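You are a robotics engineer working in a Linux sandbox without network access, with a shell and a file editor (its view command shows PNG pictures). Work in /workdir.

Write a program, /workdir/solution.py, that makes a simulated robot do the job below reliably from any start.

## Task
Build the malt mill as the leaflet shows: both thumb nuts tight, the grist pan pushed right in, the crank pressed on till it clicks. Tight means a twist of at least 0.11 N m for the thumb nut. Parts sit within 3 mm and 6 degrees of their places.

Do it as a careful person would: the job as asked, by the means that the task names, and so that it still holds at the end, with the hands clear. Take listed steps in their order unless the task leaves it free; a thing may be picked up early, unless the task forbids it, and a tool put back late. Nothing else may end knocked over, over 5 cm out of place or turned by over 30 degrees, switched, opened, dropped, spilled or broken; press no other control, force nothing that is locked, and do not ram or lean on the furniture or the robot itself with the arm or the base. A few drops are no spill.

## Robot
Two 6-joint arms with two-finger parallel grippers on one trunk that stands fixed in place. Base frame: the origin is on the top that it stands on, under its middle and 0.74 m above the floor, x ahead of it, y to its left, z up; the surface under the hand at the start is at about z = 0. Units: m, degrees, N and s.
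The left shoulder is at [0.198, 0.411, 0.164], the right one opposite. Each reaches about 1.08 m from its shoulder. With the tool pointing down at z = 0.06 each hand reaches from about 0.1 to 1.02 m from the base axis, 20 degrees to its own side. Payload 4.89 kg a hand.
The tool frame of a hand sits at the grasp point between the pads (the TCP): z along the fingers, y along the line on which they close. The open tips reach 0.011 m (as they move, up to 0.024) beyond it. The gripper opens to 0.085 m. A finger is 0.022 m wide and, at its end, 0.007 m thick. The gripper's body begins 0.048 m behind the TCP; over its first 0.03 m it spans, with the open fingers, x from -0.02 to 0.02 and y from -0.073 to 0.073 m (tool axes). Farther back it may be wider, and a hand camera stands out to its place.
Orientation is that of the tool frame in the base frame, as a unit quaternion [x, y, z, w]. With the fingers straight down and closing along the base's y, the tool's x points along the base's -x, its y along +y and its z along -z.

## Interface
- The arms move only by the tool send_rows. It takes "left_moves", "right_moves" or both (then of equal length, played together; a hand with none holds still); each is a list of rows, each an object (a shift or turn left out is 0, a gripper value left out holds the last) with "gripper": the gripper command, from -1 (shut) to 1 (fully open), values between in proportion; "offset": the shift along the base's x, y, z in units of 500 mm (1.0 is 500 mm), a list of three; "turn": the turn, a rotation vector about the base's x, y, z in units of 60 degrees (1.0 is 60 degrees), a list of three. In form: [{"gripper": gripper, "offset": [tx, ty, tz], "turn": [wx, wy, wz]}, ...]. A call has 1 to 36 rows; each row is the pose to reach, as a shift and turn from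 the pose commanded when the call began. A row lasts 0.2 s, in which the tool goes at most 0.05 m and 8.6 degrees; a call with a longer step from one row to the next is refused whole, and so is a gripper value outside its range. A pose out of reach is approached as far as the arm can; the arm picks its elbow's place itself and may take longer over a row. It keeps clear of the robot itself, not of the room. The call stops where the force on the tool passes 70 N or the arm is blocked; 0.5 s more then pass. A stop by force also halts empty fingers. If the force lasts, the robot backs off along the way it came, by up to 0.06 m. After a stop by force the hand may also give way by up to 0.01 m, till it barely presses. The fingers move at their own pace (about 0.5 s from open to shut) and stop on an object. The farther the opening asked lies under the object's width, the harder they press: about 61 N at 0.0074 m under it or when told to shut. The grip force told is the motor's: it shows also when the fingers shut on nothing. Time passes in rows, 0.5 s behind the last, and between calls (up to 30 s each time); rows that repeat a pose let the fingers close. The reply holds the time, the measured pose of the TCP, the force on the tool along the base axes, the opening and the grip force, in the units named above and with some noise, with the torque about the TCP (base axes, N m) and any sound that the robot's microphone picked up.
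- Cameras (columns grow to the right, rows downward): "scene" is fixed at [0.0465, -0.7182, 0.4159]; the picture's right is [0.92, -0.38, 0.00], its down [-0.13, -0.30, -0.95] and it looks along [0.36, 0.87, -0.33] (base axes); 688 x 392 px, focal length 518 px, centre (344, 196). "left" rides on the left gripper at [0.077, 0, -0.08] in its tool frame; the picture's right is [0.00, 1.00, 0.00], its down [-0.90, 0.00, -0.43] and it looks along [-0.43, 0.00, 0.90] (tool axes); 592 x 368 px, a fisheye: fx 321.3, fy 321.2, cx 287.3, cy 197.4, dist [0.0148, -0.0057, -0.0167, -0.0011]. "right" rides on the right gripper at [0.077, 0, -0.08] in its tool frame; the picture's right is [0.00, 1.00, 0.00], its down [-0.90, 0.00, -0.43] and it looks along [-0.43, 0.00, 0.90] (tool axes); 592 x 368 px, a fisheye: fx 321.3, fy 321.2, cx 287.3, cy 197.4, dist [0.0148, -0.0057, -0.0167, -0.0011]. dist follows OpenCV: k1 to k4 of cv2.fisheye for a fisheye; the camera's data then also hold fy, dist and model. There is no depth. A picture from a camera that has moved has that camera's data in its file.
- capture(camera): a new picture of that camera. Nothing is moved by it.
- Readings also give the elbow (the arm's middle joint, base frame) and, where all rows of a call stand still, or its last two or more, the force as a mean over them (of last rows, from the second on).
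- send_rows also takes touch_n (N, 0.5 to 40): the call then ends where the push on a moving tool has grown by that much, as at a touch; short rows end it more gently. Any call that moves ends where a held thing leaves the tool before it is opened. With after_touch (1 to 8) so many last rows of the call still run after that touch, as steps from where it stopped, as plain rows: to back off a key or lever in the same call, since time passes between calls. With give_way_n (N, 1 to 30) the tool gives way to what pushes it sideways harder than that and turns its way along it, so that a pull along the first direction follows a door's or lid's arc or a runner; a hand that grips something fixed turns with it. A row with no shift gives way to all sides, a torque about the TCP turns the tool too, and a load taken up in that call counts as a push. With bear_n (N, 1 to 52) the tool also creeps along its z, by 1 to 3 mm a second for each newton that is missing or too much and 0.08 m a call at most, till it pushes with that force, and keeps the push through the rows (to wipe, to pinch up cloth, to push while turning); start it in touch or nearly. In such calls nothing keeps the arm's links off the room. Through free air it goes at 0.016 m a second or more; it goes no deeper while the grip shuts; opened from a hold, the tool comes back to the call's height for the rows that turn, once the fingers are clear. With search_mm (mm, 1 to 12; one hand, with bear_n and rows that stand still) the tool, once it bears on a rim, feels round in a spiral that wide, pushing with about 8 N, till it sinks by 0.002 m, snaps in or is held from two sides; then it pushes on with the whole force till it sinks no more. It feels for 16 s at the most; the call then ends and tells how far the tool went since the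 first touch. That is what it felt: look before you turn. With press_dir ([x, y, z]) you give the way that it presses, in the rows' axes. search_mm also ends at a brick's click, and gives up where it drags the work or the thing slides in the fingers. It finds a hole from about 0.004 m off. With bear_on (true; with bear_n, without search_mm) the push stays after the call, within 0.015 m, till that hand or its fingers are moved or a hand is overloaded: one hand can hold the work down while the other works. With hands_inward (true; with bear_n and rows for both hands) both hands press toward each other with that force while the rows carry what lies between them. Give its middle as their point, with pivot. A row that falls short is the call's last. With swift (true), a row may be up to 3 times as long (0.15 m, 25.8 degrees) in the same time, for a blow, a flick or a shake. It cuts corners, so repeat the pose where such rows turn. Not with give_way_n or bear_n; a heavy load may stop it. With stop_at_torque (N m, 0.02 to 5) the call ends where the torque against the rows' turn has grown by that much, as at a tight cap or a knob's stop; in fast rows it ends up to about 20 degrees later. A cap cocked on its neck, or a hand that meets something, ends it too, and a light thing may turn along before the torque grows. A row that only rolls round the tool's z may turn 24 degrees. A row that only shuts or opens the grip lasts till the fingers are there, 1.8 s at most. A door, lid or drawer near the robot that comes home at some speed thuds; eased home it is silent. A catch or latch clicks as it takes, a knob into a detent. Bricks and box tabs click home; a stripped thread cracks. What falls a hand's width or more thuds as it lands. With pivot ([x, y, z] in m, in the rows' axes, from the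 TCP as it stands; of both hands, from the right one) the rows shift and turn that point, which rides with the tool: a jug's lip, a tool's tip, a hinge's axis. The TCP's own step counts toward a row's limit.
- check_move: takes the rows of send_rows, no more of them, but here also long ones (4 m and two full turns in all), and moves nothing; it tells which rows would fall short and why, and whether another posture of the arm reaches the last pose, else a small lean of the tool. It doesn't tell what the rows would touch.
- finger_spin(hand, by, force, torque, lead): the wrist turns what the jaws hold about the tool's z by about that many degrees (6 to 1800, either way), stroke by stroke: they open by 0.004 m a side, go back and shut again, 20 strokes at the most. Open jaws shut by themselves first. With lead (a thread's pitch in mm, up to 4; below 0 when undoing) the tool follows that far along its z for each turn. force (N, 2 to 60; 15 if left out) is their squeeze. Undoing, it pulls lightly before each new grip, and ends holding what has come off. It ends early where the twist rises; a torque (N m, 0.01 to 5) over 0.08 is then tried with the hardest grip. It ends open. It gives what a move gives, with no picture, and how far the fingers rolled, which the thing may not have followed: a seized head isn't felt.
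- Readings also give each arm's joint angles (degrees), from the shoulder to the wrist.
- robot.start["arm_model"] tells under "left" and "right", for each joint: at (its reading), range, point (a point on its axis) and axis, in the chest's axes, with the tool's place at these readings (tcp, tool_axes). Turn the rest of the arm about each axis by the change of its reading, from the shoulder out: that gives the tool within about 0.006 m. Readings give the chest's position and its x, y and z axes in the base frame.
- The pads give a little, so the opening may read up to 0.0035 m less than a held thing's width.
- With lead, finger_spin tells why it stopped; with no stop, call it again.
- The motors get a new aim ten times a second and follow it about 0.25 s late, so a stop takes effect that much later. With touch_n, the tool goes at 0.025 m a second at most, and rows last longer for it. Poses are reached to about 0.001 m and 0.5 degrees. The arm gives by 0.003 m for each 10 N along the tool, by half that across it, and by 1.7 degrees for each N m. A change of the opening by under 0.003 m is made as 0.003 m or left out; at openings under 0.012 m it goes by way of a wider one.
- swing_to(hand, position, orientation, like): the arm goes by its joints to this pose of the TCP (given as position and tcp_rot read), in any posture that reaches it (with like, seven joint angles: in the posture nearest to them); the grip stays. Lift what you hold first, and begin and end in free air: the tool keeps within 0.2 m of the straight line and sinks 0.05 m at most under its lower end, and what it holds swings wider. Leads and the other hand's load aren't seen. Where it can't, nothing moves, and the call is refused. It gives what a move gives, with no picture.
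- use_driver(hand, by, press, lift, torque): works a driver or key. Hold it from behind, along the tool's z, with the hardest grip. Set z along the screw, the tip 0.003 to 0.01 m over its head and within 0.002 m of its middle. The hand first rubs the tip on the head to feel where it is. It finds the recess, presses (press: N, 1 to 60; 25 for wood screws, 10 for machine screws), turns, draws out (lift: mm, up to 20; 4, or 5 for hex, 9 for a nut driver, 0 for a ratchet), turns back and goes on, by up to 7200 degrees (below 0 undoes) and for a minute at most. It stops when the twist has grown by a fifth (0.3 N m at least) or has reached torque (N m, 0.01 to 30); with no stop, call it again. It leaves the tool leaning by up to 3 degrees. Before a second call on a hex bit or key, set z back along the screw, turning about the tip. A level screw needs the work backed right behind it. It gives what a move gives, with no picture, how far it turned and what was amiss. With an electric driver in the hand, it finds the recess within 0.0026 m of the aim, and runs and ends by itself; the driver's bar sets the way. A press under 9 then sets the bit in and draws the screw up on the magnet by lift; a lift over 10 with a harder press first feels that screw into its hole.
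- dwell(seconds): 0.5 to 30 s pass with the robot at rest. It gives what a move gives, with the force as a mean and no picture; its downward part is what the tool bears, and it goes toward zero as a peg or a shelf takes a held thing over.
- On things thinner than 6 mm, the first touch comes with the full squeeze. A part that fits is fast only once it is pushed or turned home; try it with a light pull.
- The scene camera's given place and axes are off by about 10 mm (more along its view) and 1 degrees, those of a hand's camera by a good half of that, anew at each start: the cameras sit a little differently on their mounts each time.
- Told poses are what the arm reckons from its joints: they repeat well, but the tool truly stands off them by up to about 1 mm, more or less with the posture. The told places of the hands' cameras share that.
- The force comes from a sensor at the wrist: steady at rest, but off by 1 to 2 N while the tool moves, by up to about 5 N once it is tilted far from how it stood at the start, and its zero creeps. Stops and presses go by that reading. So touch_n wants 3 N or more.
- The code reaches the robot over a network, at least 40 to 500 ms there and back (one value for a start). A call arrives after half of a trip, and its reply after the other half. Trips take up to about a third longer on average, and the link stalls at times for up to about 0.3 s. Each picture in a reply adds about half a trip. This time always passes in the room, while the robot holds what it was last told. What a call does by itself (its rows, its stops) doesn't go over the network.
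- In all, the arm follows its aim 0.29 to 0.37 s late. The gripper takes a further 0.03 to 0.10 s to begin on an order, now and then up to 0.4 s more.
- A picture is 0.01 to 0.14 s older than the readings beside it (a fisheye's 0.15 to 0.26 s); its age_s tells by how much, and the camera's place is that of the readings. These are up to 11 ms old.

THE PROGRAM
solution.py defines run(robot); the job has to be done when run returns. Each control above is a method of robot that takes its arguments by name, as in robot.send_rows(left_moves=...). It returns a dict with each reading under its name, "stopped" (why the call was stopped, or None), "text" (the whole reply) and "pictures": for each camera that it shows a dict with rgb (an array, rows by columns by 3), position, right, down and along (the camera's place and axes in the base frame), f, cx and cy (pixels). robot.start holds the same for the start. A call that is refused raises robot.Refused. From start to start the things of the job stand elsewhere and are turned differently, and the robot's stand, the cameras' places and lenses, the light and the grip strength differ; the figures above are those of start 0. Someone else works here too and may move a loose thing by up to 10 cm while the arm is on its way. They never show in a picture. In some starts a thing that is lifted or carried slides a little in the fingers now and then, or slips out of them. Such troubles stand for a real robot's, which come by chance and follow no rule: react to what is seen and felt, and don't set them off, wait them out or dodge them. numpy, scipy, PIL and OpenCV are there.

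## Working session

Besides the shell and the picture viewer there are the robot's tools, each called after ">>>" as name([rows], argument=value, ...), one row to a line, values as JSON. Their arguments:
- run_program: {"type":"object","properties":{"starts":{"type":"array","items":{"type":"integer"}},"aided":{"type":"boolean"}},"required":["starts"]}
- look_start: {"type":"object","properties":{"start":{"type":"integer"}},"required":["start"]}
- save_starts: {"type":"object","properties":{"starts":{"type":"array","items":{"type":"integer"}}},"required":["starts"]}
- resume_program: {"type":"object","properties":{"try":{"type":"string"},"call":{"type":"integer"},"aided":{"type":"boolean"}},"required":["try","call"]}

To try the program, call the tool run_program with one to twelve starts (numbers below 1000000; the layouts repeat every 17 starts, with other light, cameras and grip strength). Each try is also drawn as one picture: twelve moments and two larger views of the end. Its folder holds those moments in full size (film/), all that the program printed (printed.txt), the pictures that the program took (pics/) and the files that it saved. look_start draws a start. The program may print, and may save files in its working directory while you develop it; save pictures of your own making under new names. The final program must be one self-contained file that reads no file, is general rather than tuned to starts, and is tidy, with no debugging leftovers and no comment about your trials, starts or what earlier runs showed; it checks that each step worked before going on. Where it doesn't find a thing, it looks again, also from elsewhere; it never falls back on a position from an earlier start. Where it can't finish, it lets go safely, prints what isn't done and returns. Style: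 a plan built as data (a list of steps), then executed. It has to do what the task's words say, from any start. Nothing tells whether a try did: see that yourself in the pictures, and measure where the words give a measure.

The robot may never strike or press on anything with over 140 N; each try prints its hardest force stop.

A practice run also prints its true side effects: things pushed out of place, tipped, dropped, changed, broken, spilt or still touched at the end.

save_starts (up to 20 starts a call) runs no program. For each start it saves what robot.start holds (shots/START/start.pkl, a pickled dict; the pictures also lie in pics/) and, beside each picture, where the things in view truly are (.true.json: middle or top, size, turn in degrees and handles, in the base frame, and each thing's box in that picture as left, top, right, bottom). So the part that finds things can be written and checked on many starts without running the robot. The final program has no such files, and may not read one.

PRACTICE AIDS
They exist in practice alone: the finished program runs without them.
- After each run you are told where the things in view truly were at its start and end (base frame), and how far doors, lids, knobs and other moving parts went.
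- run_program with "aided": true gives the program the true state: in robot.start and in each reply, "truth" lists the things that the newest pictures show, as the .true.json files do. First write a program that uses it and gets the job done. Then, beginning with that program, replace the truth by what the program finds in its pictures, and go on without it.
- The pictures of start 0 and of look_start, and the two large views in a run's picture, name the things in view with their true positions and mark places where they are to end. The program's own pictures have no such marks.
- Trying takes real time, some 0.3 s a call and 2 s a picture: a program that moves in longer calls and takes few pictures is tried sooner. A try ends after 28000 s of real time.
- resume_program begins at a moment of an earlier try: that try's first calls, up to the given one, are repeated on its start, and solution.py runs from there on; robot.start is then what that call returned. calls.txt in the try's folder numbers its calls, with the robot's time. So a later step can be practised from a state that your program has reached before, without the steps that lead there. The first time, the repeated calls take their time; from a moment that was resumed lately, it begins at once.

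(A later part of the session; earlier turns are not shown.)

```bash
cd /workdir && cat src/k_job.py
```

```text
# ---------------------------------------------------------------- the job

TRIES = 24
SEATED, PLUMB = 2.5 * MM, 2.0
NUT_SNUG, NUT_TIGHT, NUT_PITCH = 0.06, 0.16, 1.0


class Job:
    def __init__(self, robot):
        self.bench = Bench()
        self.rig = Rig(robot, self.bench)
        self.lookout, self.planner = Lookout(self.rig), Planner(self.rig, self.bench)
        self.likeness = None  # the held part in the tool frame, as it best fitted the first view of it there
        self.slack = None  # of a nut that isn't tight yet: the hand, its pose there in the mill's frame, and the most turns to go

    def persist(self, name, attempt):
        """Repeats an attempt till it says that it is done; tells whether it came to that."""
        self.planner.failed, self.lookout.doubted, setback, tries = [], set(), None, 0
        while (tries := tries + 1) <= TRIES:
            try:
                note("==", name, checkpoint(self, name, setback))
                if setback:
                    self.recover(setback)
                    setback = None
                if attempt():
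                    return True
            except Setback as trouble:
                print(f"{name}: {trouble}")
                note("SETBACK", trouble)
                setback, tries = trouble, tries + trouble.gravity
        return False

    def recover(self, setback):
        """Gets the hands clear and empty, and finds again what was lost."""
        for hand in HANDS:
            if self.rig.held[hand]:
                self.put_down_anywhere(hand)
            self.get_clear(hand)
        if isinstance(setback, Doubt) and setback.part is self.bench.frame:
            self.lookout.find_frame()
        elif isinstance(setback, Doubt):
            self.lookout.inspect(setback.part)
        elif isinstance(setback, Lost):
            self.lookout.look_for(setback.kind, setback.place)

    def get_clear(self, hand):
        """Draws a hand that stands close to something straight back or up, whichever leaves more room."""
        rig, here = self.rig, self.rig.tool(hand)
        if rig.clearance(hand, rig.joints(hand))[0] < 0.01:
            ways = [straight(here, pose) for pose in (here @ RETREAT, shift(0, 0, LIFT) @ here)]
            rig.line(hand, max(ways, key=lambda way: rig.clearance(hand, rig.arms[hand].solve(way)).sum())[-1], touch_n=10)

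    def stand_clear(self):
        self.recover(None)
        return all([self.rig.park(hand) for hand in HANDS])

    def let_all_go(self):
        """Lowers what the hands still hold till it rests on something, and leaves it there."""
        for hand in filter(self.rig.held.get, HANDS):
            self.rig.feel(hand, self.lookout.on_table(self.rig.tool(hand)), 3)
            self.leave(hand)
        return True

    # -------- what an attempt does

    def survey(self):
        self.lookout.survey()
        return True

    def place_frame(self):
        frame, transfer = self.bench.frame, self.planner.frame_move()
        if transfer and transfer.part is not frame:
            self.lookout.inspect(transfer.part)
            transfer = self.planner.frame_move()
        if transfer:
            self.move(transfer)
        return transfer is None

    def advance(self, step):
        """Makes the next transfer that a step needs; tells whether the step is done."""
        if not step.lift and not any(map(self.bench.on_frame, self.bench.loose)) and step.name not in self.bench.mounted:
            self.advance(PLAN[PLAN.index(step) - 1])
        elif step.name not in self.bench.mounted:
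            self.move(self.next_transfer(step))
        if step.name not in self.bench.mounted:
            return False
        if self.slack:
            self.tighten(step)
        self.check(step)
        return True

    def next_transfer(self, step):
        bench, planner = self.bench, self.planner
        parts = [part for part in bench.loose if part.kind == step.kind]
        if not parts:
            raise Missing(f"no {step.kind} is in sight", step.kind, bench.frame.middle)
        if len(parts) > 1:
            parts.sort(key=lambda part: -1 if bench.on_frame(part) else getattr(planner.direct(step, part), "cost", np.inf))
        self.lookout.inspect(parts[0])
        transfer = planner.choose(step, parts[0])
        if transfer.part is not parts[0]:
            self.lookout.inspect(transfer.part)
            transfer = planner.choose(step, parts[0])
        return transfer

    def move(self, transfer):
        step, hand = transfer.step, transfer.hand
        note("transfer", transfer.part.kind, hand, step and step.name, transfer.cost, "tilt", tilt(transfer.source @ transfer.grasp.tool), tilt(transfer.target @ transfer.grasp.tool), "DRAG" * transfer.dragged)
        try:
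            if transfer.part is self.bench.frame:
                self.slide_frame(transfer)
            elif transfer.dragged:
                (self.push_home if step else self.drag_out)(transfer)
            elif step:
                self.take(transfer, min(LIFT, step.lift * MM))
                self.mount(transfer)
            else:
                self.take(transfer, LIFT)
                self.put_down(hand, transfer.target)
        except Slip as slip:
            self.rig.held[hand] = None
            raise Lost(str(slip), transfer.part.kind, self.rig.tool(hand)[:3, 3])
        except Setback:
            self.planner.failed.append((hand, (transfer.target if self.rig.held[hand] else transfer.source) @ transfer.grasp.tool))
            if self.rig.held[hand] and step and not step.lift:
                self.leave(hand)
            raise

    # -------- taking and putting down

    def come_down(self, hand, pose, gap=None):
        """Brings the hand to a low pose, after a look from above whether all around is as it was."""
        rig = self.rig
        rig.make_way(hand, [pose])
        rise = rig.rise(pose, load=rig.held[hand])
        if rise < 0.01:
            return rig.reach(hand, pose, gap)
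        above = [shift(aside + rise * Z) @ pose for aside in (0 * X, *0.03 * COMPASS)]
        room = np.minimum(0.015, rig.clearance(hand, rig.arms[hand].solve(above), gap, rig.held[hand]))
        with suppress(NoWay):
            rig.reach(hand, above[room.argmax()], gap)
            self.lookout.review([rig.capture(hand)])
        return rig.reach(hand, pose, gap, touch_n=9)

    def grasp(self, transfer):
        """Closes the hand on a part after a last look at it, and gives the part as it sits in the tool's frame."""
        rig, hand, part, grasp = self.rig, transfer.hand, transfer.part, transfer.grasp
        others, seen = self.bench.things(part), part.at(transfer.source)
        goal = seen.pose @ grasp.tool
        rig.make_way(hand, [goal, goal @ BACK_OFF, transfer.target @ grasp.tool])
        self.come_down(hand, goal @ BACK_OFF, opening(grasp.width))
        view = rig.capture(hand)
        self.lookout.review([view])
        seen = fit(seen, [view], flat_play(seen, 3, 0 if part.kind == "thumb nut" and seen.pose[2, 2] > 0.9 else 3), others)
        note("seen", show(inv(transfer.source) @ seen.pose), support(seen, [view], others), fill(seen, [view]))
        if support(seen, [view], others) < 0.7 * least_support(part.kind):
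            raise Setback(f"the {part.kind} doesn't lie as it did")
        goal = seen.pose @ grasp.tool
        rig.follow(hand, [*straight(rig.tool(hand), goal @ RETREAT), *straight(goal @ RETREAT, goal, 0.005)], touch_n=7)
        rig.grip(hand, 0)
        if abs(rig.gap(hand) - grasp.width) > min(3.5 * MM, 0.7 * grasp.width):
            rig.grip(hand, opening(grasp.width))
            rig.line(hand, rig.tool(hand) @ BACK_OFF)
            raise Setback(f"the fingers didn't close on the {part.kind} as they should")
        view = rig.capture(hand)
        seen = refine(seen, [view], flat_play(seen, 1, 2), others)
        note("held", show(grasp.tool @ inv(view.tool) @ seen.pose), support(seen, [view], others), "gap", rig.gap(hand) * 1e3, grasp.width * 1e3)
        likeness = fit_in_fingers(seen, view) if support(seen, [view], others) > 0.5 * least_support(part.kind) else seen
        self.likeness = seen.at(inv(view.tool) @ likeness.pose)
        return seen.at(inv(view.tool) @ seen.pose)

    def take(self, transfer, lift):
        rig, hand = self.rig, transfer.hand
        rig.held[hand] = self.grasp(transfer)
        self.bench.loose.remove(transfer.part)
        try:
            if lift:
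                rig.follow(hand, self.planner.way_up(hand, lift), touch_n=13)
        except Stuck:
            self.leave(hand, opening(transfer.grasp.width))
            raise

    def let_go(self, hand, gap=None):
        rig = self.rig
        rig.held[hand] = None
        rig.grip(hand, gap or letting_go(rig.gap(hand)))
        rig.line(hand, rig.tool(hand) @ RETREAT, step=0.008)

    def leave(self, hand, gap=None):
        """Lets a part go where it is, to be taken again later."""
        held = self.rig.held[hand]
        self.bench.loose.append(held.at(self.rig.tool(hand) @ held.pose))
        self.let_go(hand, gap)

    def release(self, step, hand):
        """Enters the part in the hand as mounted."""
        self.bench.mounted[step.name], self.rig.held[hand] = at_seat(step, self.bench.frame.scale), None

    def put_down(self, hand, target):
        rig, held = self.rig, self.rig.held[hand]
        self.come_down(hand, shift(0, 0, LIFT) @ target @ inv(held.pose))
        self.watch_load(hand, rig.capture(hand))
        goal, idle = target @ inv(held.pose), rig.force(hand)
        rig.line(hand, shift(0, 0, 0.012) @ goal, touch_n=9)
        rig.feel(hand, shift(0, 0, -0.003) @ goal, 3)
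        rig.ease(hand, idle)
        held.pose = inv(rig.tool(hand)) @ target
        self.leave(hand, opening(rig.gap(hand)))

    def put_down_anywhere(self, hand):
        rig, held = self.rig, self.rig.held[hand]
        target = self.planner.resting_place(hand, held)
        try:
            self.put_down(hand, target)
        except Slip:
            rig.held[hand] = None
        except Setback:
            self.planner.failed.append((hand, target @ inv(held.pose)))
            raise

    def drag_out(self, transfer):
        """Pinches a part and draws it out of a tight spot; how it lies after that has to be seen."""
        rig, hand, part, grasp = self.rig, transfer.hand, transfer.part, transfer.grasp
        rig.make_way(hand, [transfer.source @ grasp.tool, transfer.target @ grasp.tool])
        self.come_down(hand, transfer.source @ grasp.tool @ BACK_OFF, grasp.width)
        rig.line(hand, transfer.source @ grasp.tool, step=0.005, touch_n=7)
        try:
            rig.grip(hand, 0)
            rig.line(hand, transfer.target @ grasp.tool, step=0.005, touch_n=13)
        finally:
            self.let_go(hand, opening(grasp.width))
        self.bench.loose.remove(part)
        self.lookout.look_for(part.kind, part.at(transfer.target).middle)

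    def slide_frame(self, transfer):
        """Drags the frame over the table; the hand bears only a part of its weight."""
        rig, hand, frame = self.rig, transfer.hand, self.bench.frame
        held = self.grasp(transfer)
        try:
            rig.send(hand, [shift(0, 0, SKIM) @ rig.tool(hand)])
            goal = transfer.target @ inv(held.pose)
            goal[2, 3] = rig.tool(hand)[2, 3]
            rig.line(hand, goal, step=0.005, touch_n=40)
        finally:
            frame.pose = self.lookout.on_table(rig.tool(hand) @ held.pose @ inv(transfer.source) @ frame.pose)
            rig.grip(hand, opening(transfer.grasp.width))
            rig.line(hand, rig.tool(hand) @ BACK_OFF)
            self.lookout.find_frame()

    def watch_load(self, hand, view):
        """Follows a part that has slid in the fingers."""
        held, before = self.rig.held[hand], self.likeness.at(view.tool @ self.likeness.pose)
        still, slid = refine(before, [view], play(view.tool, (0.2, 0.2, 0.2), (0.3, 0.3, 0.3))), fit_in_fingers(before, view)
        change = inv(view.tool) @ slid.pose @ inv(self.likeness.pose)
        note("load", show(change), support(still, [view]), support(slid, [view]), "SLID" * int(support(slid, [view]) > 1.55 * support(still, [view])))
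        if support(slid, [view]) > 1.55 * support(still, [view]):
            held.pose, self.likeness.pose = change @ held.pose, change @ self.likeness.pose

    # -------- mounting

    def mount(self, transfer):
        """Brings the held part to its entry, and lets the step's action put it home."""
        rig, bench, step, hand = self.rig, self.bench, transfer.step, transfer.hand
        turned = at_seat(step, bench.frame.scale).pose
        turned[:3, :3] = bench.frame.pose[:3, :3].T @ transfer.target[:3, :3]

        def home():
            """The tool's pose with the part in its seat, after a new look at the part and the frame."""
            view = rig.capture(hand)
            self.watch_load(hand, view)
            self.lookout.track_frame([view], rig.loads())
            return bench.frame.pose @ turned @ inv(rig.held[hand].pose)

        entry = shift(self.planner.entry(step))
        if step.lift:
            self.come_down(hand, shift(0, 0, step.lift * MM) @ entry @ bench.frame.pose @ turned @ inv(rig.held[hand].pose))
            rig.line(hand, shift(0, 0, 0.006) @ entry @ home(), step=0.008, touch_n=9)
        getattr(self, step.action)(step, hand, home)

    def short_of(self, hand, goal, direction):
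        note("off", (self.bench.frame.pose[:3, :3].T @ (self.rig.tool(hand) - goal)[:3, 3] * 1e3).round(2))
        return (goal - self.rig.tool(hand))[:3, 3] @ direction

    def lead_in(self, step, hand, home, enough, push=10):
        """Feels the part in from its entry till it is short of its seat by no more than enough; gives the goal
        and the idle force. Where it stands on a rim, the hand searches for the hole, or backs off and looks again."""
        rig = self.rig
        for _ in range(3):
            goal, entry = home(), self.planner.entry(step)
            rig.line(hand, shift(entry) @ goal, touch_n=9)
            idle, inward = rig.force(hand), -unit(entry)
            rig.feel(hand, shift(0.004 * inward) @ goal, 5)
            if self.short_of(hand, goal, inward) > enough:
                rig.press(hand, inward, push, search_mm=3)
            if self.short_of(hand, goal, inward) <= enough:
                return goal, idle
            rig.ease(hand, idle)
            rig.line(hand, shift(entry - 0.006 * inward) @ goal, step=0.005)
        raise Setback("it doesn't go in")

    def insert(self, step, hand, home):
        _, idle = self.lead_in(step, hand, home, SEATED + step.drop * MM)
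        self.rig.ease(hand, idle)
        self.release(step, hand)
        self.let_go(hand)

    def screw(self, step, hand, home):
        """Gives the nut a quarter turn under a light push, till it withstands a light pull; then lets it go."""
        rig = self.rig
        for attempt in range(4):
            goal, idle = self.lead_in(step, hand, home, 9 * MM, 6)
            if attempt:
                rig.press(hand, -Z, 6, search_mm=2)
                rig.ease(hand, idle)
            quarter = [rig.tool(hand) @ turn(Z, angle) for angle in (0, 0, *range(0, 91, 15))]
            rig.send(hand, quarter, bear_n=5, press_dir=list(-Z))
            started = rig.tool(hand)
            rig.send(hand, [shift(0, 0, 0.004) @ started])
            if rig.tool(hand)[2, 3] < started[2, 3] + 0.8 * MM:
                turns = int(self.short_of(hand, goal, -Z) / MM / NUT_PITCH) + 4
                self.slack = hand, inv(self.bench.frame.pose) @ started @ turn(Z, -90), turns
                self.release(step, hand)
                rig.grip(hand, rig.gap(hand) + 0.009)
                return
            rig.line(hand, shift(0, 0, 0.01) @ started)
            rig.line(hand, shift(0, 0, 0.01) @ started @ turn(Z, -90))
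        raise Setback("the nut doesn't take the thread")

    def tighten(self, step):
        """Spins the slack nut down till it is snug, and twists it tight."""
        rig, bench, (hand, around, turns) = self.rig, self.bench, self.slack
        if apart(rig.tool(hand), bench.frame.pose @ around)[0] > 0.01:
            self.come_down(hand, bench.frame.pose @ around @ BACK_OFF, 0.036)
            self.lookout.track_frame([rig.capture(hand)])
            around = around @ shift(0, 0, 0.002)
        rig.line(hand, bench.frame.pose @ around, step=0.005)
        rig.line(hand, bench.frame.pose @ around)
        spin = partial(rig.call, "finger_spin", hand=hand, by=360, force=15, torque=NUT_SNUG, lead=NUT_PITCH)
        tight = any(spin()["stopped"] and self.twist(hand) for _ in range(turns))
        self.slack = None
        if not tight:
            raise Lost("the nut doesn't come tight", step.kind, bench.placed(bench.mounted.pop(step.name)).middle)
        rig.line(hand, rig.tool(hand) @ RETREAT, step=0.008)

    def twist(self, hand):
        """Turns a nut on in small steps, by 45 degrees at the most; tells whether the twist has come to a tight one."""
        rig, twists = self.rig, [0.0, 0.0]
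        idle = np.mean([rig.call("dwell", seconds=0.5)[f"{hand}_ft_torque"][2] for _ in range(4)])
        rig.grip(hand, 0)
        while len(twists) < 17 and np.mean(twists[-3:]) < NUT_TIGHT:
            twists.append(rig.send(hand, [rig.tool(hand) @ turn(Z, 3)] * 2)[f"{hand}_ft_torque"][2] - idle)
        note("twists", idle, twists[2:], rig.heard)
        rig.grip(hand, rig.gap(hand) + 0.009)
        return np.mean(twists[-3:]) >= NUT_TIGHT

    def press(self, step, hand, home):
        """Presses the crank on till it clicks, while the other hand backs the frame."""
        rig, helper = self.rig, other(hand)
        inward, goal = -unit(self.planner.entry(step)), home()
        cost, backstop = self.planner.backstop(hand, goal)
        if not np.isfinite(cost):
            raise Setback("the other hand can't back the frame")
        rig.reach(helper, backstop, 0.0)
        try:
            rig.feel(helper, shift(-0.026 * inward) @ backstop, 4)
            rig.heard = ""
            goal, idle = self.lead_in(step, hand, home, 8 * MM, 8)
            for force in (8, 14, 20, 27, 35, 43, 52):
                if "snap" not in rig.heard and "click" not in rig.heard:
                    rig.press(hand, inward, force)
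            note("pressed", force, self.short_of(hand, goal, inward) * 1e3, rig.heard)
            rig.ease(hand, idle)
            if "snap" not in rig.heard and "click" not in rig.heard:
                rig.line(hand, shift(self.planner.entry(step) - 0.006 * inward) @ goal, step=0.005)
                raise Setback("the crank didn't click")
        finally:
            rig.line(helper, backstop)
        self.release(step, hand)
        self.let_go(hand, 0.02)
        rig.call("dwell", seconds=4)
        self.plumb(step, hand)

    def plumb(self, step, hand):
        """Where friction has stopped the crank short of hanging straight, the jaws close round its handle to set it so."""
        rig, bench = self.rig, self.bench
        for _ in range(2):
            view = rig.capture(hand)
            self.lookout.track_frame([view])
            crank, others = bench.placed(bench.mounted[step.name]), [body for body in bench.things() if body.kind != step.kind]
            seen = fit(crank, [view], play(crank.pose, (0.5, 1, 0.3), (15, 0, 0)), others)
            note("plumb", show(inv(crank.pose) @ seen.pose), support(seen, [view], others))
            if apart(seen.pose, crank.pose)[1] < PLUMB:
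                return
            grasps = list(CRANK_HANDLE.grasps(crank.scale))
            tools = crank.pose @ np.array([grasp.tool for grasp in grasps])
            hand, k, _ = self.planner.roomiest((tools, tools @ BACK_OFF), 0.06, bench.things())
            self.come_down(hand, tools[k] @ BACK_OFF, 0.06)
            rig.line(hand, tools[k], step=0.005, touch_n=7)
            rig.grip(hand, grasps[k].width + MM)
            self.let_go(hand, opening(grasps[k].width))

    def slide(self, step, hand, home):
        """Slides the pan in just above the frame's base, as far as it goes, and sets it down."""
        rig, goal, entry = self.rig, home(), self.planner.entry(step)
        inward, raised = self.bench.frame.pose[:3, 1], shift(0, 0, entry[2])
        rig.line(hand, shift(entry) @ goal)
        idle = rig.force(hand)
        for force in (4, 8):
            rig.feel(hand, shift(0.007 * step.final * inward) @ raised @ goal, force)
            short = self.short_of(hand, goal, inward)
            if short < SEATED:
                break
        if short > 2 * SEATED and step.lift:
            rig.line(hand, shift(entry) @ goal, step=0.008)
            raise Setback("the pan doesn't go in")
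        rig.ease(hand, idle)
        rig.feel(hand, shift(0, 0, -2 * entry[2]) @ rig.tool(hand), 3)
        rig.ease(hand, idle)
        if short > 2 * SEATED:
            raise Setback("the pan doesn't go right in")
        if step.final:
            self.nestle(hand, idle)
        self.release(step, hand)
        self.let_go(hand)

    def nestle(self, hand, idle):
        """Presses the pan against its stop, too lightly to shift the frame."""
        inward = self.bench.frame.pose[:3, 1]
        self.rig.press(hand, inward, float(np.clip(5 - idle @ inward, 3, 8)))

    def push_home(self, transfer):
        """Pushes the pan on with the shut fingers, till it meets its stop."""
        rig, hand, tool = self.rig, transfer.hand, transfer.grasp.tool
        self.come_down(hand, transfer.source @ tool, 0.0)
        idle = rig.force(hand)
        rig.feel(hand, transfer.target @ shift(0.02 * Y) @ tool, 6)
        self.nestle(hand, idle)
        self.bench.loose.remove(transfer.part)
        self.release(transfer.step, hand)
        rig.line(hand, transfer.source @ tool)

    def check(self, step):
        """Looks whether the part sits in its place, from more sides if that is in doubt. One that doesn't is left
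        to be taken again, unless it was felt to come fast."""
        bench, lookout, seated = self.bench, self.lookout, self.bench.mounted[step.name]
        views = [self.rig.capture(min(HANDS, key=lambda hand: apart(self.rig.tool(hand), bench.placed(seated).pose)[0]))]
        for more in ((), (0.2, 0.2)):
            views += lookout.look_round(bench.placed(seated).middle, more, 35, subjects=[bench.frame])
            lookout.track_frame(views)
            seen, share = lookout.seated(bench.placed(seated), views)
            astray = np.linalg.norm(seen.middle - bench.placed(seated).middle) > SEATED
            if share > least_support(step.kind) and not astray:
                break
        note("checked", "ASTRAY" * int(astray), "WEAK" * int(share < least_support(step.kind)))
        missing = share < 0.6 * least_support(step.kind)
        if step.fast or step.final and not (astray or missing):
            return
        del bench.mounted[step.name]
        if missing:
            raise Lost(f"the {step.kind} isn't in its place", step.kind, seen.middle)
        bench.loose.append(seen)
        if step.final:
            raise Setback(f"the {step.kind} sits off its place")


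def run(robot):
    job = Job(robot)
    tasks = [("finding the parts", job.survey), ("making room round the frame", job.place_frame)]
    tasks += [(step.name, partial(job.advance, step)) for step in PLAN]
    undone = list(itertools.dropwhile(lambda task: job.persist(*task), tasks))
    if not job.persist("standing clear", job.stand_clear):
        job.persist("letting go", job.let_all_go)
        undone.append(("standing clear", None))
    print("Not done: " + ", ".join(name for name, _ in undone) if undone else "The malt mill is built.")
```

```bash
cd /workdir && cat src/i_looking.py src/a2_plan.py
```

```text
# ---------------------------------------------------------------- looking

VANTAGES = np.array([turn(Z, yaw) @ DOWN @ turn(Y, pitch) @ turn(X, roll)
                     for yaw in range(0, 360, 30) for pitch in (-20, 0, 20, 40) for roll in (-20, 0, 20)])
FIRST_SPOTS = [(0.45, 0.42), (0.15, 0.2), (0.3, -0.03), (0.5, 0.05)]
CLOSE_SPOTS = [(0.25, 0.56), (0.48, 0.48), (0.3, 0.33), (0.1, 0.2), (0.28, 0.08), (0.5, 0.16)]
OUTER_SPOTS = [(-0.02, 0.17), (0.3, -0.03), (0.66, 0.1), (0.66, 0.42), (0.45, 0.7), (0.1, 0.66), (0.35, 0.35)]
CALIBRATION_VIEWS = [(0.34, 0), (0.17, 55), (0.16, 0), (0.3, 42), (0.17, 55), (0.16, 42), (0.17, 0)]


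def half_turned(body):
    return [body.at(body.pose @ way) for way in HALF_TURN]


class Lookout:
    """Takes the hand cameras to where they see well, and keeps the bench up to date."""

    def __init__(self, rig):
        self.rig, self.bench = rig, rig.bench
        self.doubted = set()

    def look_at(self, target, distance, hands=HANDS, slant=0, unlike=(), subjects=()):
        """A list with one view of the target, about that slanted and unlike the given views; empty if none is free."""
        rig, cameras = self.rig, VANTAGES @ CAMERA
        sights = unit(cameras[:, :3, :3] @ [0, -0.1, 1])
        tools = VANTAGES.copy()
        tools[:, :3, 3] = target - distance * sights - cameras[:, :3, 3]
        rise = rig.rise(tools, height=max(HEADROOM, self.bench.unseen + 0.025))
        tools[:, :3, 3] += sights * (rise / sights[:, 2])[:, None]
        eyes = tools[:, :3, 3] + cameras[:, :3, 3]
        cost = abs(np.degrees(np.arccos(-sights[:, 2])) - slant) / 12 + tilt(tools) / 40
        for body in self.bench.things(*subjects):
            cost += 6 * body.hides(eyes, target, 0.008)
        for view in unlike:
            likeness = np.einsum("nij,ij->n", cameras[:, :3, :3], view.pose[:3, :3]) - 3
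            cost += 2 * np.exp(likeness / 0.8) + np.exp(-(np.linalg.norm(eyes - view.eye, axis=1) / (0.5 * distance)) ** 2)
        options = []
        for hand in hands:
            joints = rig.arms[hand].solve(tools)
            free = rig.clearance(hand, joints, beside=rig.parkings[other(hand)], least=0.02)
            for k in np.flatnonzero(free > 0):
                spheres = np.r_[rig.robot_spheres(hand, joints[k])[:WRIST], rig.robot_spheres(other(hand))[:SHOULDER]]
                offsets = spheres[:, :3] - target
                along = np.clip(-offsets @ sights[k], 0, distance)
                hidden = (np.linalg.norm(offsets + along[:, None] * sights[k], axis=1) < spheres[:, 3] + 0.01).any()
                options.append((cost[k] + 6 * hidden - 20 * free[k] + abs(joints[k] - rig.joints(hand)).max() / 120
                                + (not rig.parked(other(hand))) + max(0, -4 * rig.arms[hand].side * target[1]), hand, k))
        best = [[option for option in sorted(options) if option[1] == hand][:3] for hand in hands]
        for _, hand, k in sorted(sum(best, [])):
            with suppress(NoWay):
                rig.make_way(hand, tools[k])
                rig.reach(hand, tools[k])
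                return [rig.capture(hand)]
        return []

    def look_round(self, target, distances, slant=25, **choice):
        views = []
        for distance in distances:
            views += self.look_at(target, distance, slant=slant, unlike=views, **choice)
        return views

    def sweep(self, spots, distance, slant=0):
        """Views of spots on each hand's side of the table."""
        return [view for hand, arm in self.rig.arms.items() for x, y in spots
                for view in self.look_at(np.array([x, y * arm.side, self.bench.table]), distance, [hand], slant)]

    # -------- the first look

    def survey(self):
        """Finds the frame and the tall things from high up, calibrates the cameras, then finds the parts."""
        rig, bench = self.rig, self.bench
        for hand in HANDS:
            if rig.tool(hand)[2, 3] < bench.unseen + 0.06:
                rig.line(hand, shift(0, 0, bench.unseen + 0.07 - rig.tool(hand)[2, 3]) @ rig.tool(hand))
        views, tall = [], {}
        for slant in (0, 20, 10):
            views += self.sweep(FIRST_SPOTS, 0.47 + 0.002 * slant, slant)
            for mount in rig.mounts.values():
                mount.learn_backdrops([view for view in views if view.mount is mount])
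            chart = Chart(views, bench.table, [MAST])
            self.map_table(chart)
            tall = {body.kind: body for body in chart.find({"frame": 1, "leaflet": 1, "hopper": 1}, 1.0, bench.area, True)}
            note("tall", [(kind, show(body.pose), body.scale) for kind, body in tall.items()], "wall", bench.wall)
            if "frame" in tall and "leaflet" in tall:
                break
        if "frame" not in tall:
            raise Setback("the mill frame wasn't found")
        bench.unseen = 0.045 if "hopper" in tall else 0.11
        if "hopper" in tall:
            tall["hopper"].scale = 1.03
        bench.frame, bench.fixtures = tall.pop("frame"), [MAST, *tall.values()]
        self.calibrate_cameras()
        near = self.sweep(CLOSE_SPOTS, 0.33)
        views += near
        chart = Chart(views, bench.table, [MAST])
        self.map_table(chart)
        bench.fixtures = [MAST]
        if "leaflet" in tall:
            leaflet = tall["leaflet"].at(self.on_table(tall["leaflet"].pose))
            leaflet = fit(leaflet, chart.best_views(leaflet, 5), play(shift(leaflet.middle), (25, 25, 0), (0, 0, 4), 0.06))
            bench.fixtures.append(leaflet)
            bench.area &= ~cells_under(leaflet.at(leaflet.pose @ shift(0, 0.03, 0)), 0.025)
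        self.take_sure_stock(views)
        if self.missing():
            self.take_sure_stock(views + self.sweep(CLOSE_SPOTS, 0.28, 25))
        bench.unseen = 0.0
        rollers = [part for part in bench.loose if "roller" in part.kind and part.middle[2] > bench.table + 0.018]
        if rollers:
            middle = np.mean([roller.pose[:3, 3] for roller in rollers], 0)
            bench.fixtures.append(Body(CRADLE, shift(middle - rollers[0].pose[:3, 3]) @ rollers[0].pose, bench.frame.scale, "cradle"))

    def on_table(self, pose):
        return shift(0, 0, self.bench.table - pose[2, 3]) @ pose

    def map_table(self, chart):
        bare = chart.bare_table()
        outline = cv2.convexHull(np.argwhere(bare)[:, ::-1].astype(np.int32))
        self.bench.area = cv2.erode(cv2.fillConvexPoly(np.zeros(bare.shape, np.uint8), outline, 1), np.ones((9, 9))) > 0
        normals = np.array([turn(Z, angle)[:3, 0] for angle in range(-20, 21)])
        inner, outer = np.percentile(GRID[bare] @ normals[:, :2].T, (94, 99.5), 0)
        straightest = np.argmin(outer - inner)
        self.bench.wall = normals[straightest], outer[straightest]

    def calibrate_cameras(self):
        """Calibrates each hand's camera on the frame, with more views till both agree on where it stands."""
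        bench, views = self.bench, {hand: [] for hand in HANDS}
        for enough in (0.33, 0.29, 0.25):
            frames = []
            for hand, own in views.items():
                for distance, slant in CALIBRATION_VIEWS:
                    own += self.look_at(bench.frame.world([0, 0, 0.08]), distance, [hand], slant, own, [bench.frame])
                self.rig.mounts[hand].error = np.eye(4)
                frames.append(max(half_turned(calibrate(bench.frame, own)), key=lambda body: support(body, own)))
                note("calibrated", hand, [tilt(view.tool).round() for view in own], show(frames[-1].pose), frames[-1].scale, show(own[0].mount.error), [support(b, own) for b in half_turned(frames[-1])])
            both = sum(views.values(), [])
            bench.frame = max(frames, key=lambda body: support(body, both))
            shares = list(map(support, frames, views.values()))
            if apart(frames[0].pose, frames[1].pose)[0] < 2.5 * MM and min(shares) > enough:
                for mount, share in zip(self.rig.mounts.values(), shares):
                    mount.clarity = min(1.0, mount.clarity * share / 0.5)
                bench.table = np.mean([frame.pose[2, 3] for frame in frames])
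                bench.frame.pose, bench.frame.scale = self.on_table(bench.frame.pose), np.mean([frame.scale for frame in frames])
                return
        raise Setback("the cameras couldn't be calibrated on the frame")

    # -------- loose parts

    def missing(self):
        bench = self.bench
        kinds = [part.kind for part in [*bench.loose, *bench.mounted.values(), *filter(None, self.rig.held.values())]]
        return {kind: count - kinds.count(kind) for kind, count in COUNTS.items() if count > kinds.count(kind)}

    def take_stock(self, views):
        """Forgets the parts that the views show to be gone, and looks in them for all that are missing."""
        bench = self.bench
        bench.loose = [part for part in bench.loose if not gone(part, views, bench.things(part))]
        bench.loose += Chart(views, bench.table, bench.things()).find(self.missing(), bench.frame.scale, bench.area)
        note("stock", [(part.kind, (part.middle * 1e3).round().tolist()) for part in bench.loose], "missing", self.missing())

    def take_sure_stock(self, views):
        """Takes stock, and adds close views of what is newly found, till they bear all of it out."""
        bench = self.bench
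        for _ in range(4):
            known = list(bench.loose)
            self.take_stock(views)
            closer = {part: self.look_at(part.middle, 0.18 + part.radius, slant=25, subjects=[part])
                      for part in bench.loose if part not in known}
            views += sum(closer.values(), [])
            false = [part for part, close in closer.items() if gone(part, close, bench.things(part))]
            bench.loose = [part for part in bench.loose if part not in false]
            if not false:
                return

    def look_for(self, kind, place):
        """Looks for a missing part, first around a place and then all over the table.
        The hands keep so high that they would clear a large one even on top of the mill."""
        bench, radius = self.bench, SHAPES[kind].radius
        place, views = np.r_[place[:2], bench.table], []
        if radius > 0.05:
            bench.unseen = max(body.feelers[:, 2].max() for body in bench.assembly()) - bench.table + radius
        try:
            for looks in (lambda: self.look_round(place, (0.3, 0.3, 0.3), 20), lambda: self.sweep(CLOSE_SPOTS, 0.33),
                          lambda: self.sweep(OUTER_SPOTS, 0.3, 25)):
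                views += looks()
                for search_in in (self.take_sure_stock, partial(self.search_seat, kind), partial(self.hunt, kind, place)):
                    search_in(views)
                    if kind not in self.missing():
                        return
        finally:
            bench.unseen = 0.0

    def search_seat(self, kind, views):
        """Looks whether a part of that kind lies loose in or on an empty seat for one."""
        bench = self.bench
        parts = [bench.placed(at_seat(step, bench.frame.scale)) for step in PLAN if step.kind == kind and step.name not in bench.mounted]
        close = self.look_round(parts[0].middle, (0.2, 0.2), 35, subjects=[bench.frame])
        views += close
        seen, share = max((self.seated(part, close) for part in parts), key=lambda found: found[1])
        if share > 1.4 * least_support(kind):
            bench.loose.append(seen)

    def hunt(self, kind, place, views):
        """Looks for a part that leans or lies on something, and makes sure of it from close by."""
        bench = self.bench
        hunt = Hunt(Chart(views, bench.table, bench.things()), kind, bench.frame.scale)
        for part in hunt.find(hunt.spots(bench.area, place)):
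            views += self.look_round(part.middle, [0.17 + part.radius] * 2, 30, subjects=[part])
            bench.loose += Hunt(Chart(views, bench.table, bench.things()), kind, part.scale).find([part.middle])

    def review(self, views, *without):
        """Makes sure that nobody has moved the parts that the views show; each is doubted only once a step."""
        for part in [self.bench.frame, *self.bench.loose]:
            if part not in self.doubted.union(without) and gone(part, views, self.bench.things(part) + self.rig.loads()):
                self.doubted.add(part)
                raise Doubt(part)

    def inspect(self, part):
        """Makes sure from close by how a loose part lies; a part that isn't there is forgotten."""
        bench, others = self.bench, self.bench.things(part)
        views = self.look_round(part.middle, [0.16 + part.radius] * 2, subjects=[part])
        views = views or self.look_round(part.middle, (0.3, 0.36), subjects=[part])
        if not views:
            return
        guesses = [part] if bench.on_frame(part) else half_turned(part)
        options = [fit(guess, views, flat_play(part, 5, 10), others) for guess in guesses]
        if not bench.on_frame(part) and (part.pose[2, 2] < 0.9 or max(evidence(body, views, others) for body in options) < 0.4):
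            chart = Chart(views, bench.table, others)
            near = bench.area & (np.linalg.norm(GRID - part.middle[:2], axis=2) < part.radius + 0.015)
            options += [body for rest in RESTS if rest.kind == part.kind for *_, body in chart.candidates(rest, part.scale, near)]
        best = max(options, key=lambda body: merit(body, views, others) * (0.5 + fill(body, views)))
        share = evidence(best, views, others)
        if share < 1.3 * least_support(part.kind):
            views += self.look_at(part.middle, 0.18 + part.radius, slant=35, unlike=views, subjects=[part])
            for body in Hunt(Chart(views, bench.table, others), part.kind, part.scale).find([part.middle]):
                if merit(body, views, others) > 1.5 * merit(best, views, others) + 15:
                    best, share = body, evidence(body, views, others)
        note("inspected", part.kind, show(best.pose), "moved", apart(part.pose, best.pose), share, np.sort([merit(body, views, others) for body in options])[::-1][:4].round(), fill(best, views))
        if share < least_support(part.kind) or fill(best, views) < 0.2:
            bench.loose.remove(part)
            raise Lost(f"the {part.kind} isn't where it was seen", part.kind, part.middle)
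        part.pose = best.pose
        self.review(views, part)

    # -------- the frame and what is mounted on it

    def track_frame(self, views, held=()):
        """Fits the frame anew if the views show enough of it."""
        bench = self.bench
        frame, others = bench.frame.at(self.on_table(bench.frame.pose)), bench.things(bench.frame) + list(held)
        if tally(frame, views, others)[1] < 60:
            return
        tight = play(shift(frame.middle), (1, 1, 0.5), (0, 0, 1))
        best = refine(frame, views, tight, others)
        for reach in (2.5, 12):
            if reach < 5 or support(best, views, others) < 0.4:
                moved = refine(search(frame, views, flat_play(frame, reach, reach / 2), others), views, tight, others)
                best = moved if support(moved, views, others) > 1.1 * support(best, views, others) else best
        note("frame", show(inv(bench.frame.pose) @ best.pose), support(best, views, others))
        if support(best, views, others) < 0.25:
            raise Doubt(bench.frame)
        bench.frame.pose = best.pose

    def find_frame(self):
        bench, views = self.bench, []
        for distance in (0.38, 0.45):
            views += self.look_round(bench.frame.middle, [distance] * 3, 15, subjects=[bench.frame])
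            chart = Chart(views, bench.table, bench.fixtures)
            found = [body for frame in chart.find({"frame": 1}, bench.frame.scale, bench.area) for body in half_turned(frame)]
            if found:
                bench.frame.pose = min(found, key=lambda body: apart(body.pose, bench.frame.pose)[1]).pose
                self.track_frame(views)
                return
        raise Setback("the mill frame wasn't found again")

    def seated(self, part, views):
        """A mounted part as the views show it, and its support; it counts as off its seat only if that fits clearly better."""
        others = [body for body in self.bench.things() if apart(body.pose, part.pose)[0] > MM or body.kind != part.kind]
        spin = 0 if "roller" in part.kind else 1
        best = refine(part, views, play(part.pose, (0.5, 0.5, 0.3), (0.5 * spin, 0.5, 0.5)), others)
        astray = fit(part, views, play(shift(part.middle), (5, 5, 10), (10, 10, 10)), others)
        shares = [support(body, views, others) for body in (best, astray)]
        note("seated", part.kind, len(views), show(inv(part.pose) @ best.pose), show(inv(part.pose) @ astray.pose), np.array(shares))
        return (astray, shares[1]) if shares[1] > 1.3 * shares[0] else (best, shares[0])


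# ---------------------------------------------------------------- the plan

@dataclass(frozen=True, eq=False)
class Step:
    """One step of the leaflet, in the mill frame's axes (x to the crank's side, y to the back) and in millimetres.

    The part comes down by the lift to its entry, which is counted from its seat, and the action, a method of
    the job, puts it home. It may go in with any of the turns; a part with a drop is let go that much too high.
    A step that isn't final leaves the part loose for the next one."""
    name: str
    kind: str
    seat: tuple
    entry: tuple
    action: str
    turns: tuple = ()
    lift: float = 30
    drop: float = 0
    final: bool = True

    @property
    def fast(self):
        return self.action in ("screw", "press")


PLAN = [
    Step("rear left bearing", "bearing", (-57.4, 15.1, 79), (0, 0, 14), "insert", lift=55),
    Step("rear right bearing", "bearing", (57.4, 15.1, 79), (0, 0, 14), "insert", lift=55),
    Step("front left bearing", "bearing", (-57.4, -15.1, 79), (0, 0, 14), "insert", lift=55),
    Step("front right bearing", "bearing", (57.4, -15.1, 79), (0, 0, 14), "insert", lift=55),
    Step("idle roller", "idle roller", (0, 15.1, 94.5), (0, 0, 28), "insert", lift=40),
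    Step("drive roller", "drive roller", (0, -15.1, 94.5), (0, 0, 30), "insert", (turn(X, 31),), drop=8),
    Step("left keeper bar", "keeper bar", (-57.4, 0, 101.2), (0, 0, 21), "insert"),
    Step("right keeper bar", "keeper bar", (57.4, 0, 101.2), (0, 0, 21), "insert"),
    Step("left thumb nut", "thumb nut", (-57.4, 0, 121.4), (0, 0, 11), "screw"),
    Step("right thumb nut", "thumb nut", (57.4, 0, 121.4), (0, 0, 11), "screw"),
    Step("crank", "crank", (78.5, -15.1, 94.5), (19, 0, 0), "press",
         tuple(turn(X, angle) for angle in (70, 90, 110, -70, -90, -110))),
    Step("hopper", "hopper", (0, 0, 82.3), (0, 0, 30), "insert", lift=45),
    Step("grist pan into the frame's mouth", "pan", (0, -57, 17.5), (0, -53, 3), "slide", final=False),
    Step("grist pan right in", "pan", (0, 0, 17.5), (0, -56, 3), "slide", lift=0),
]
```

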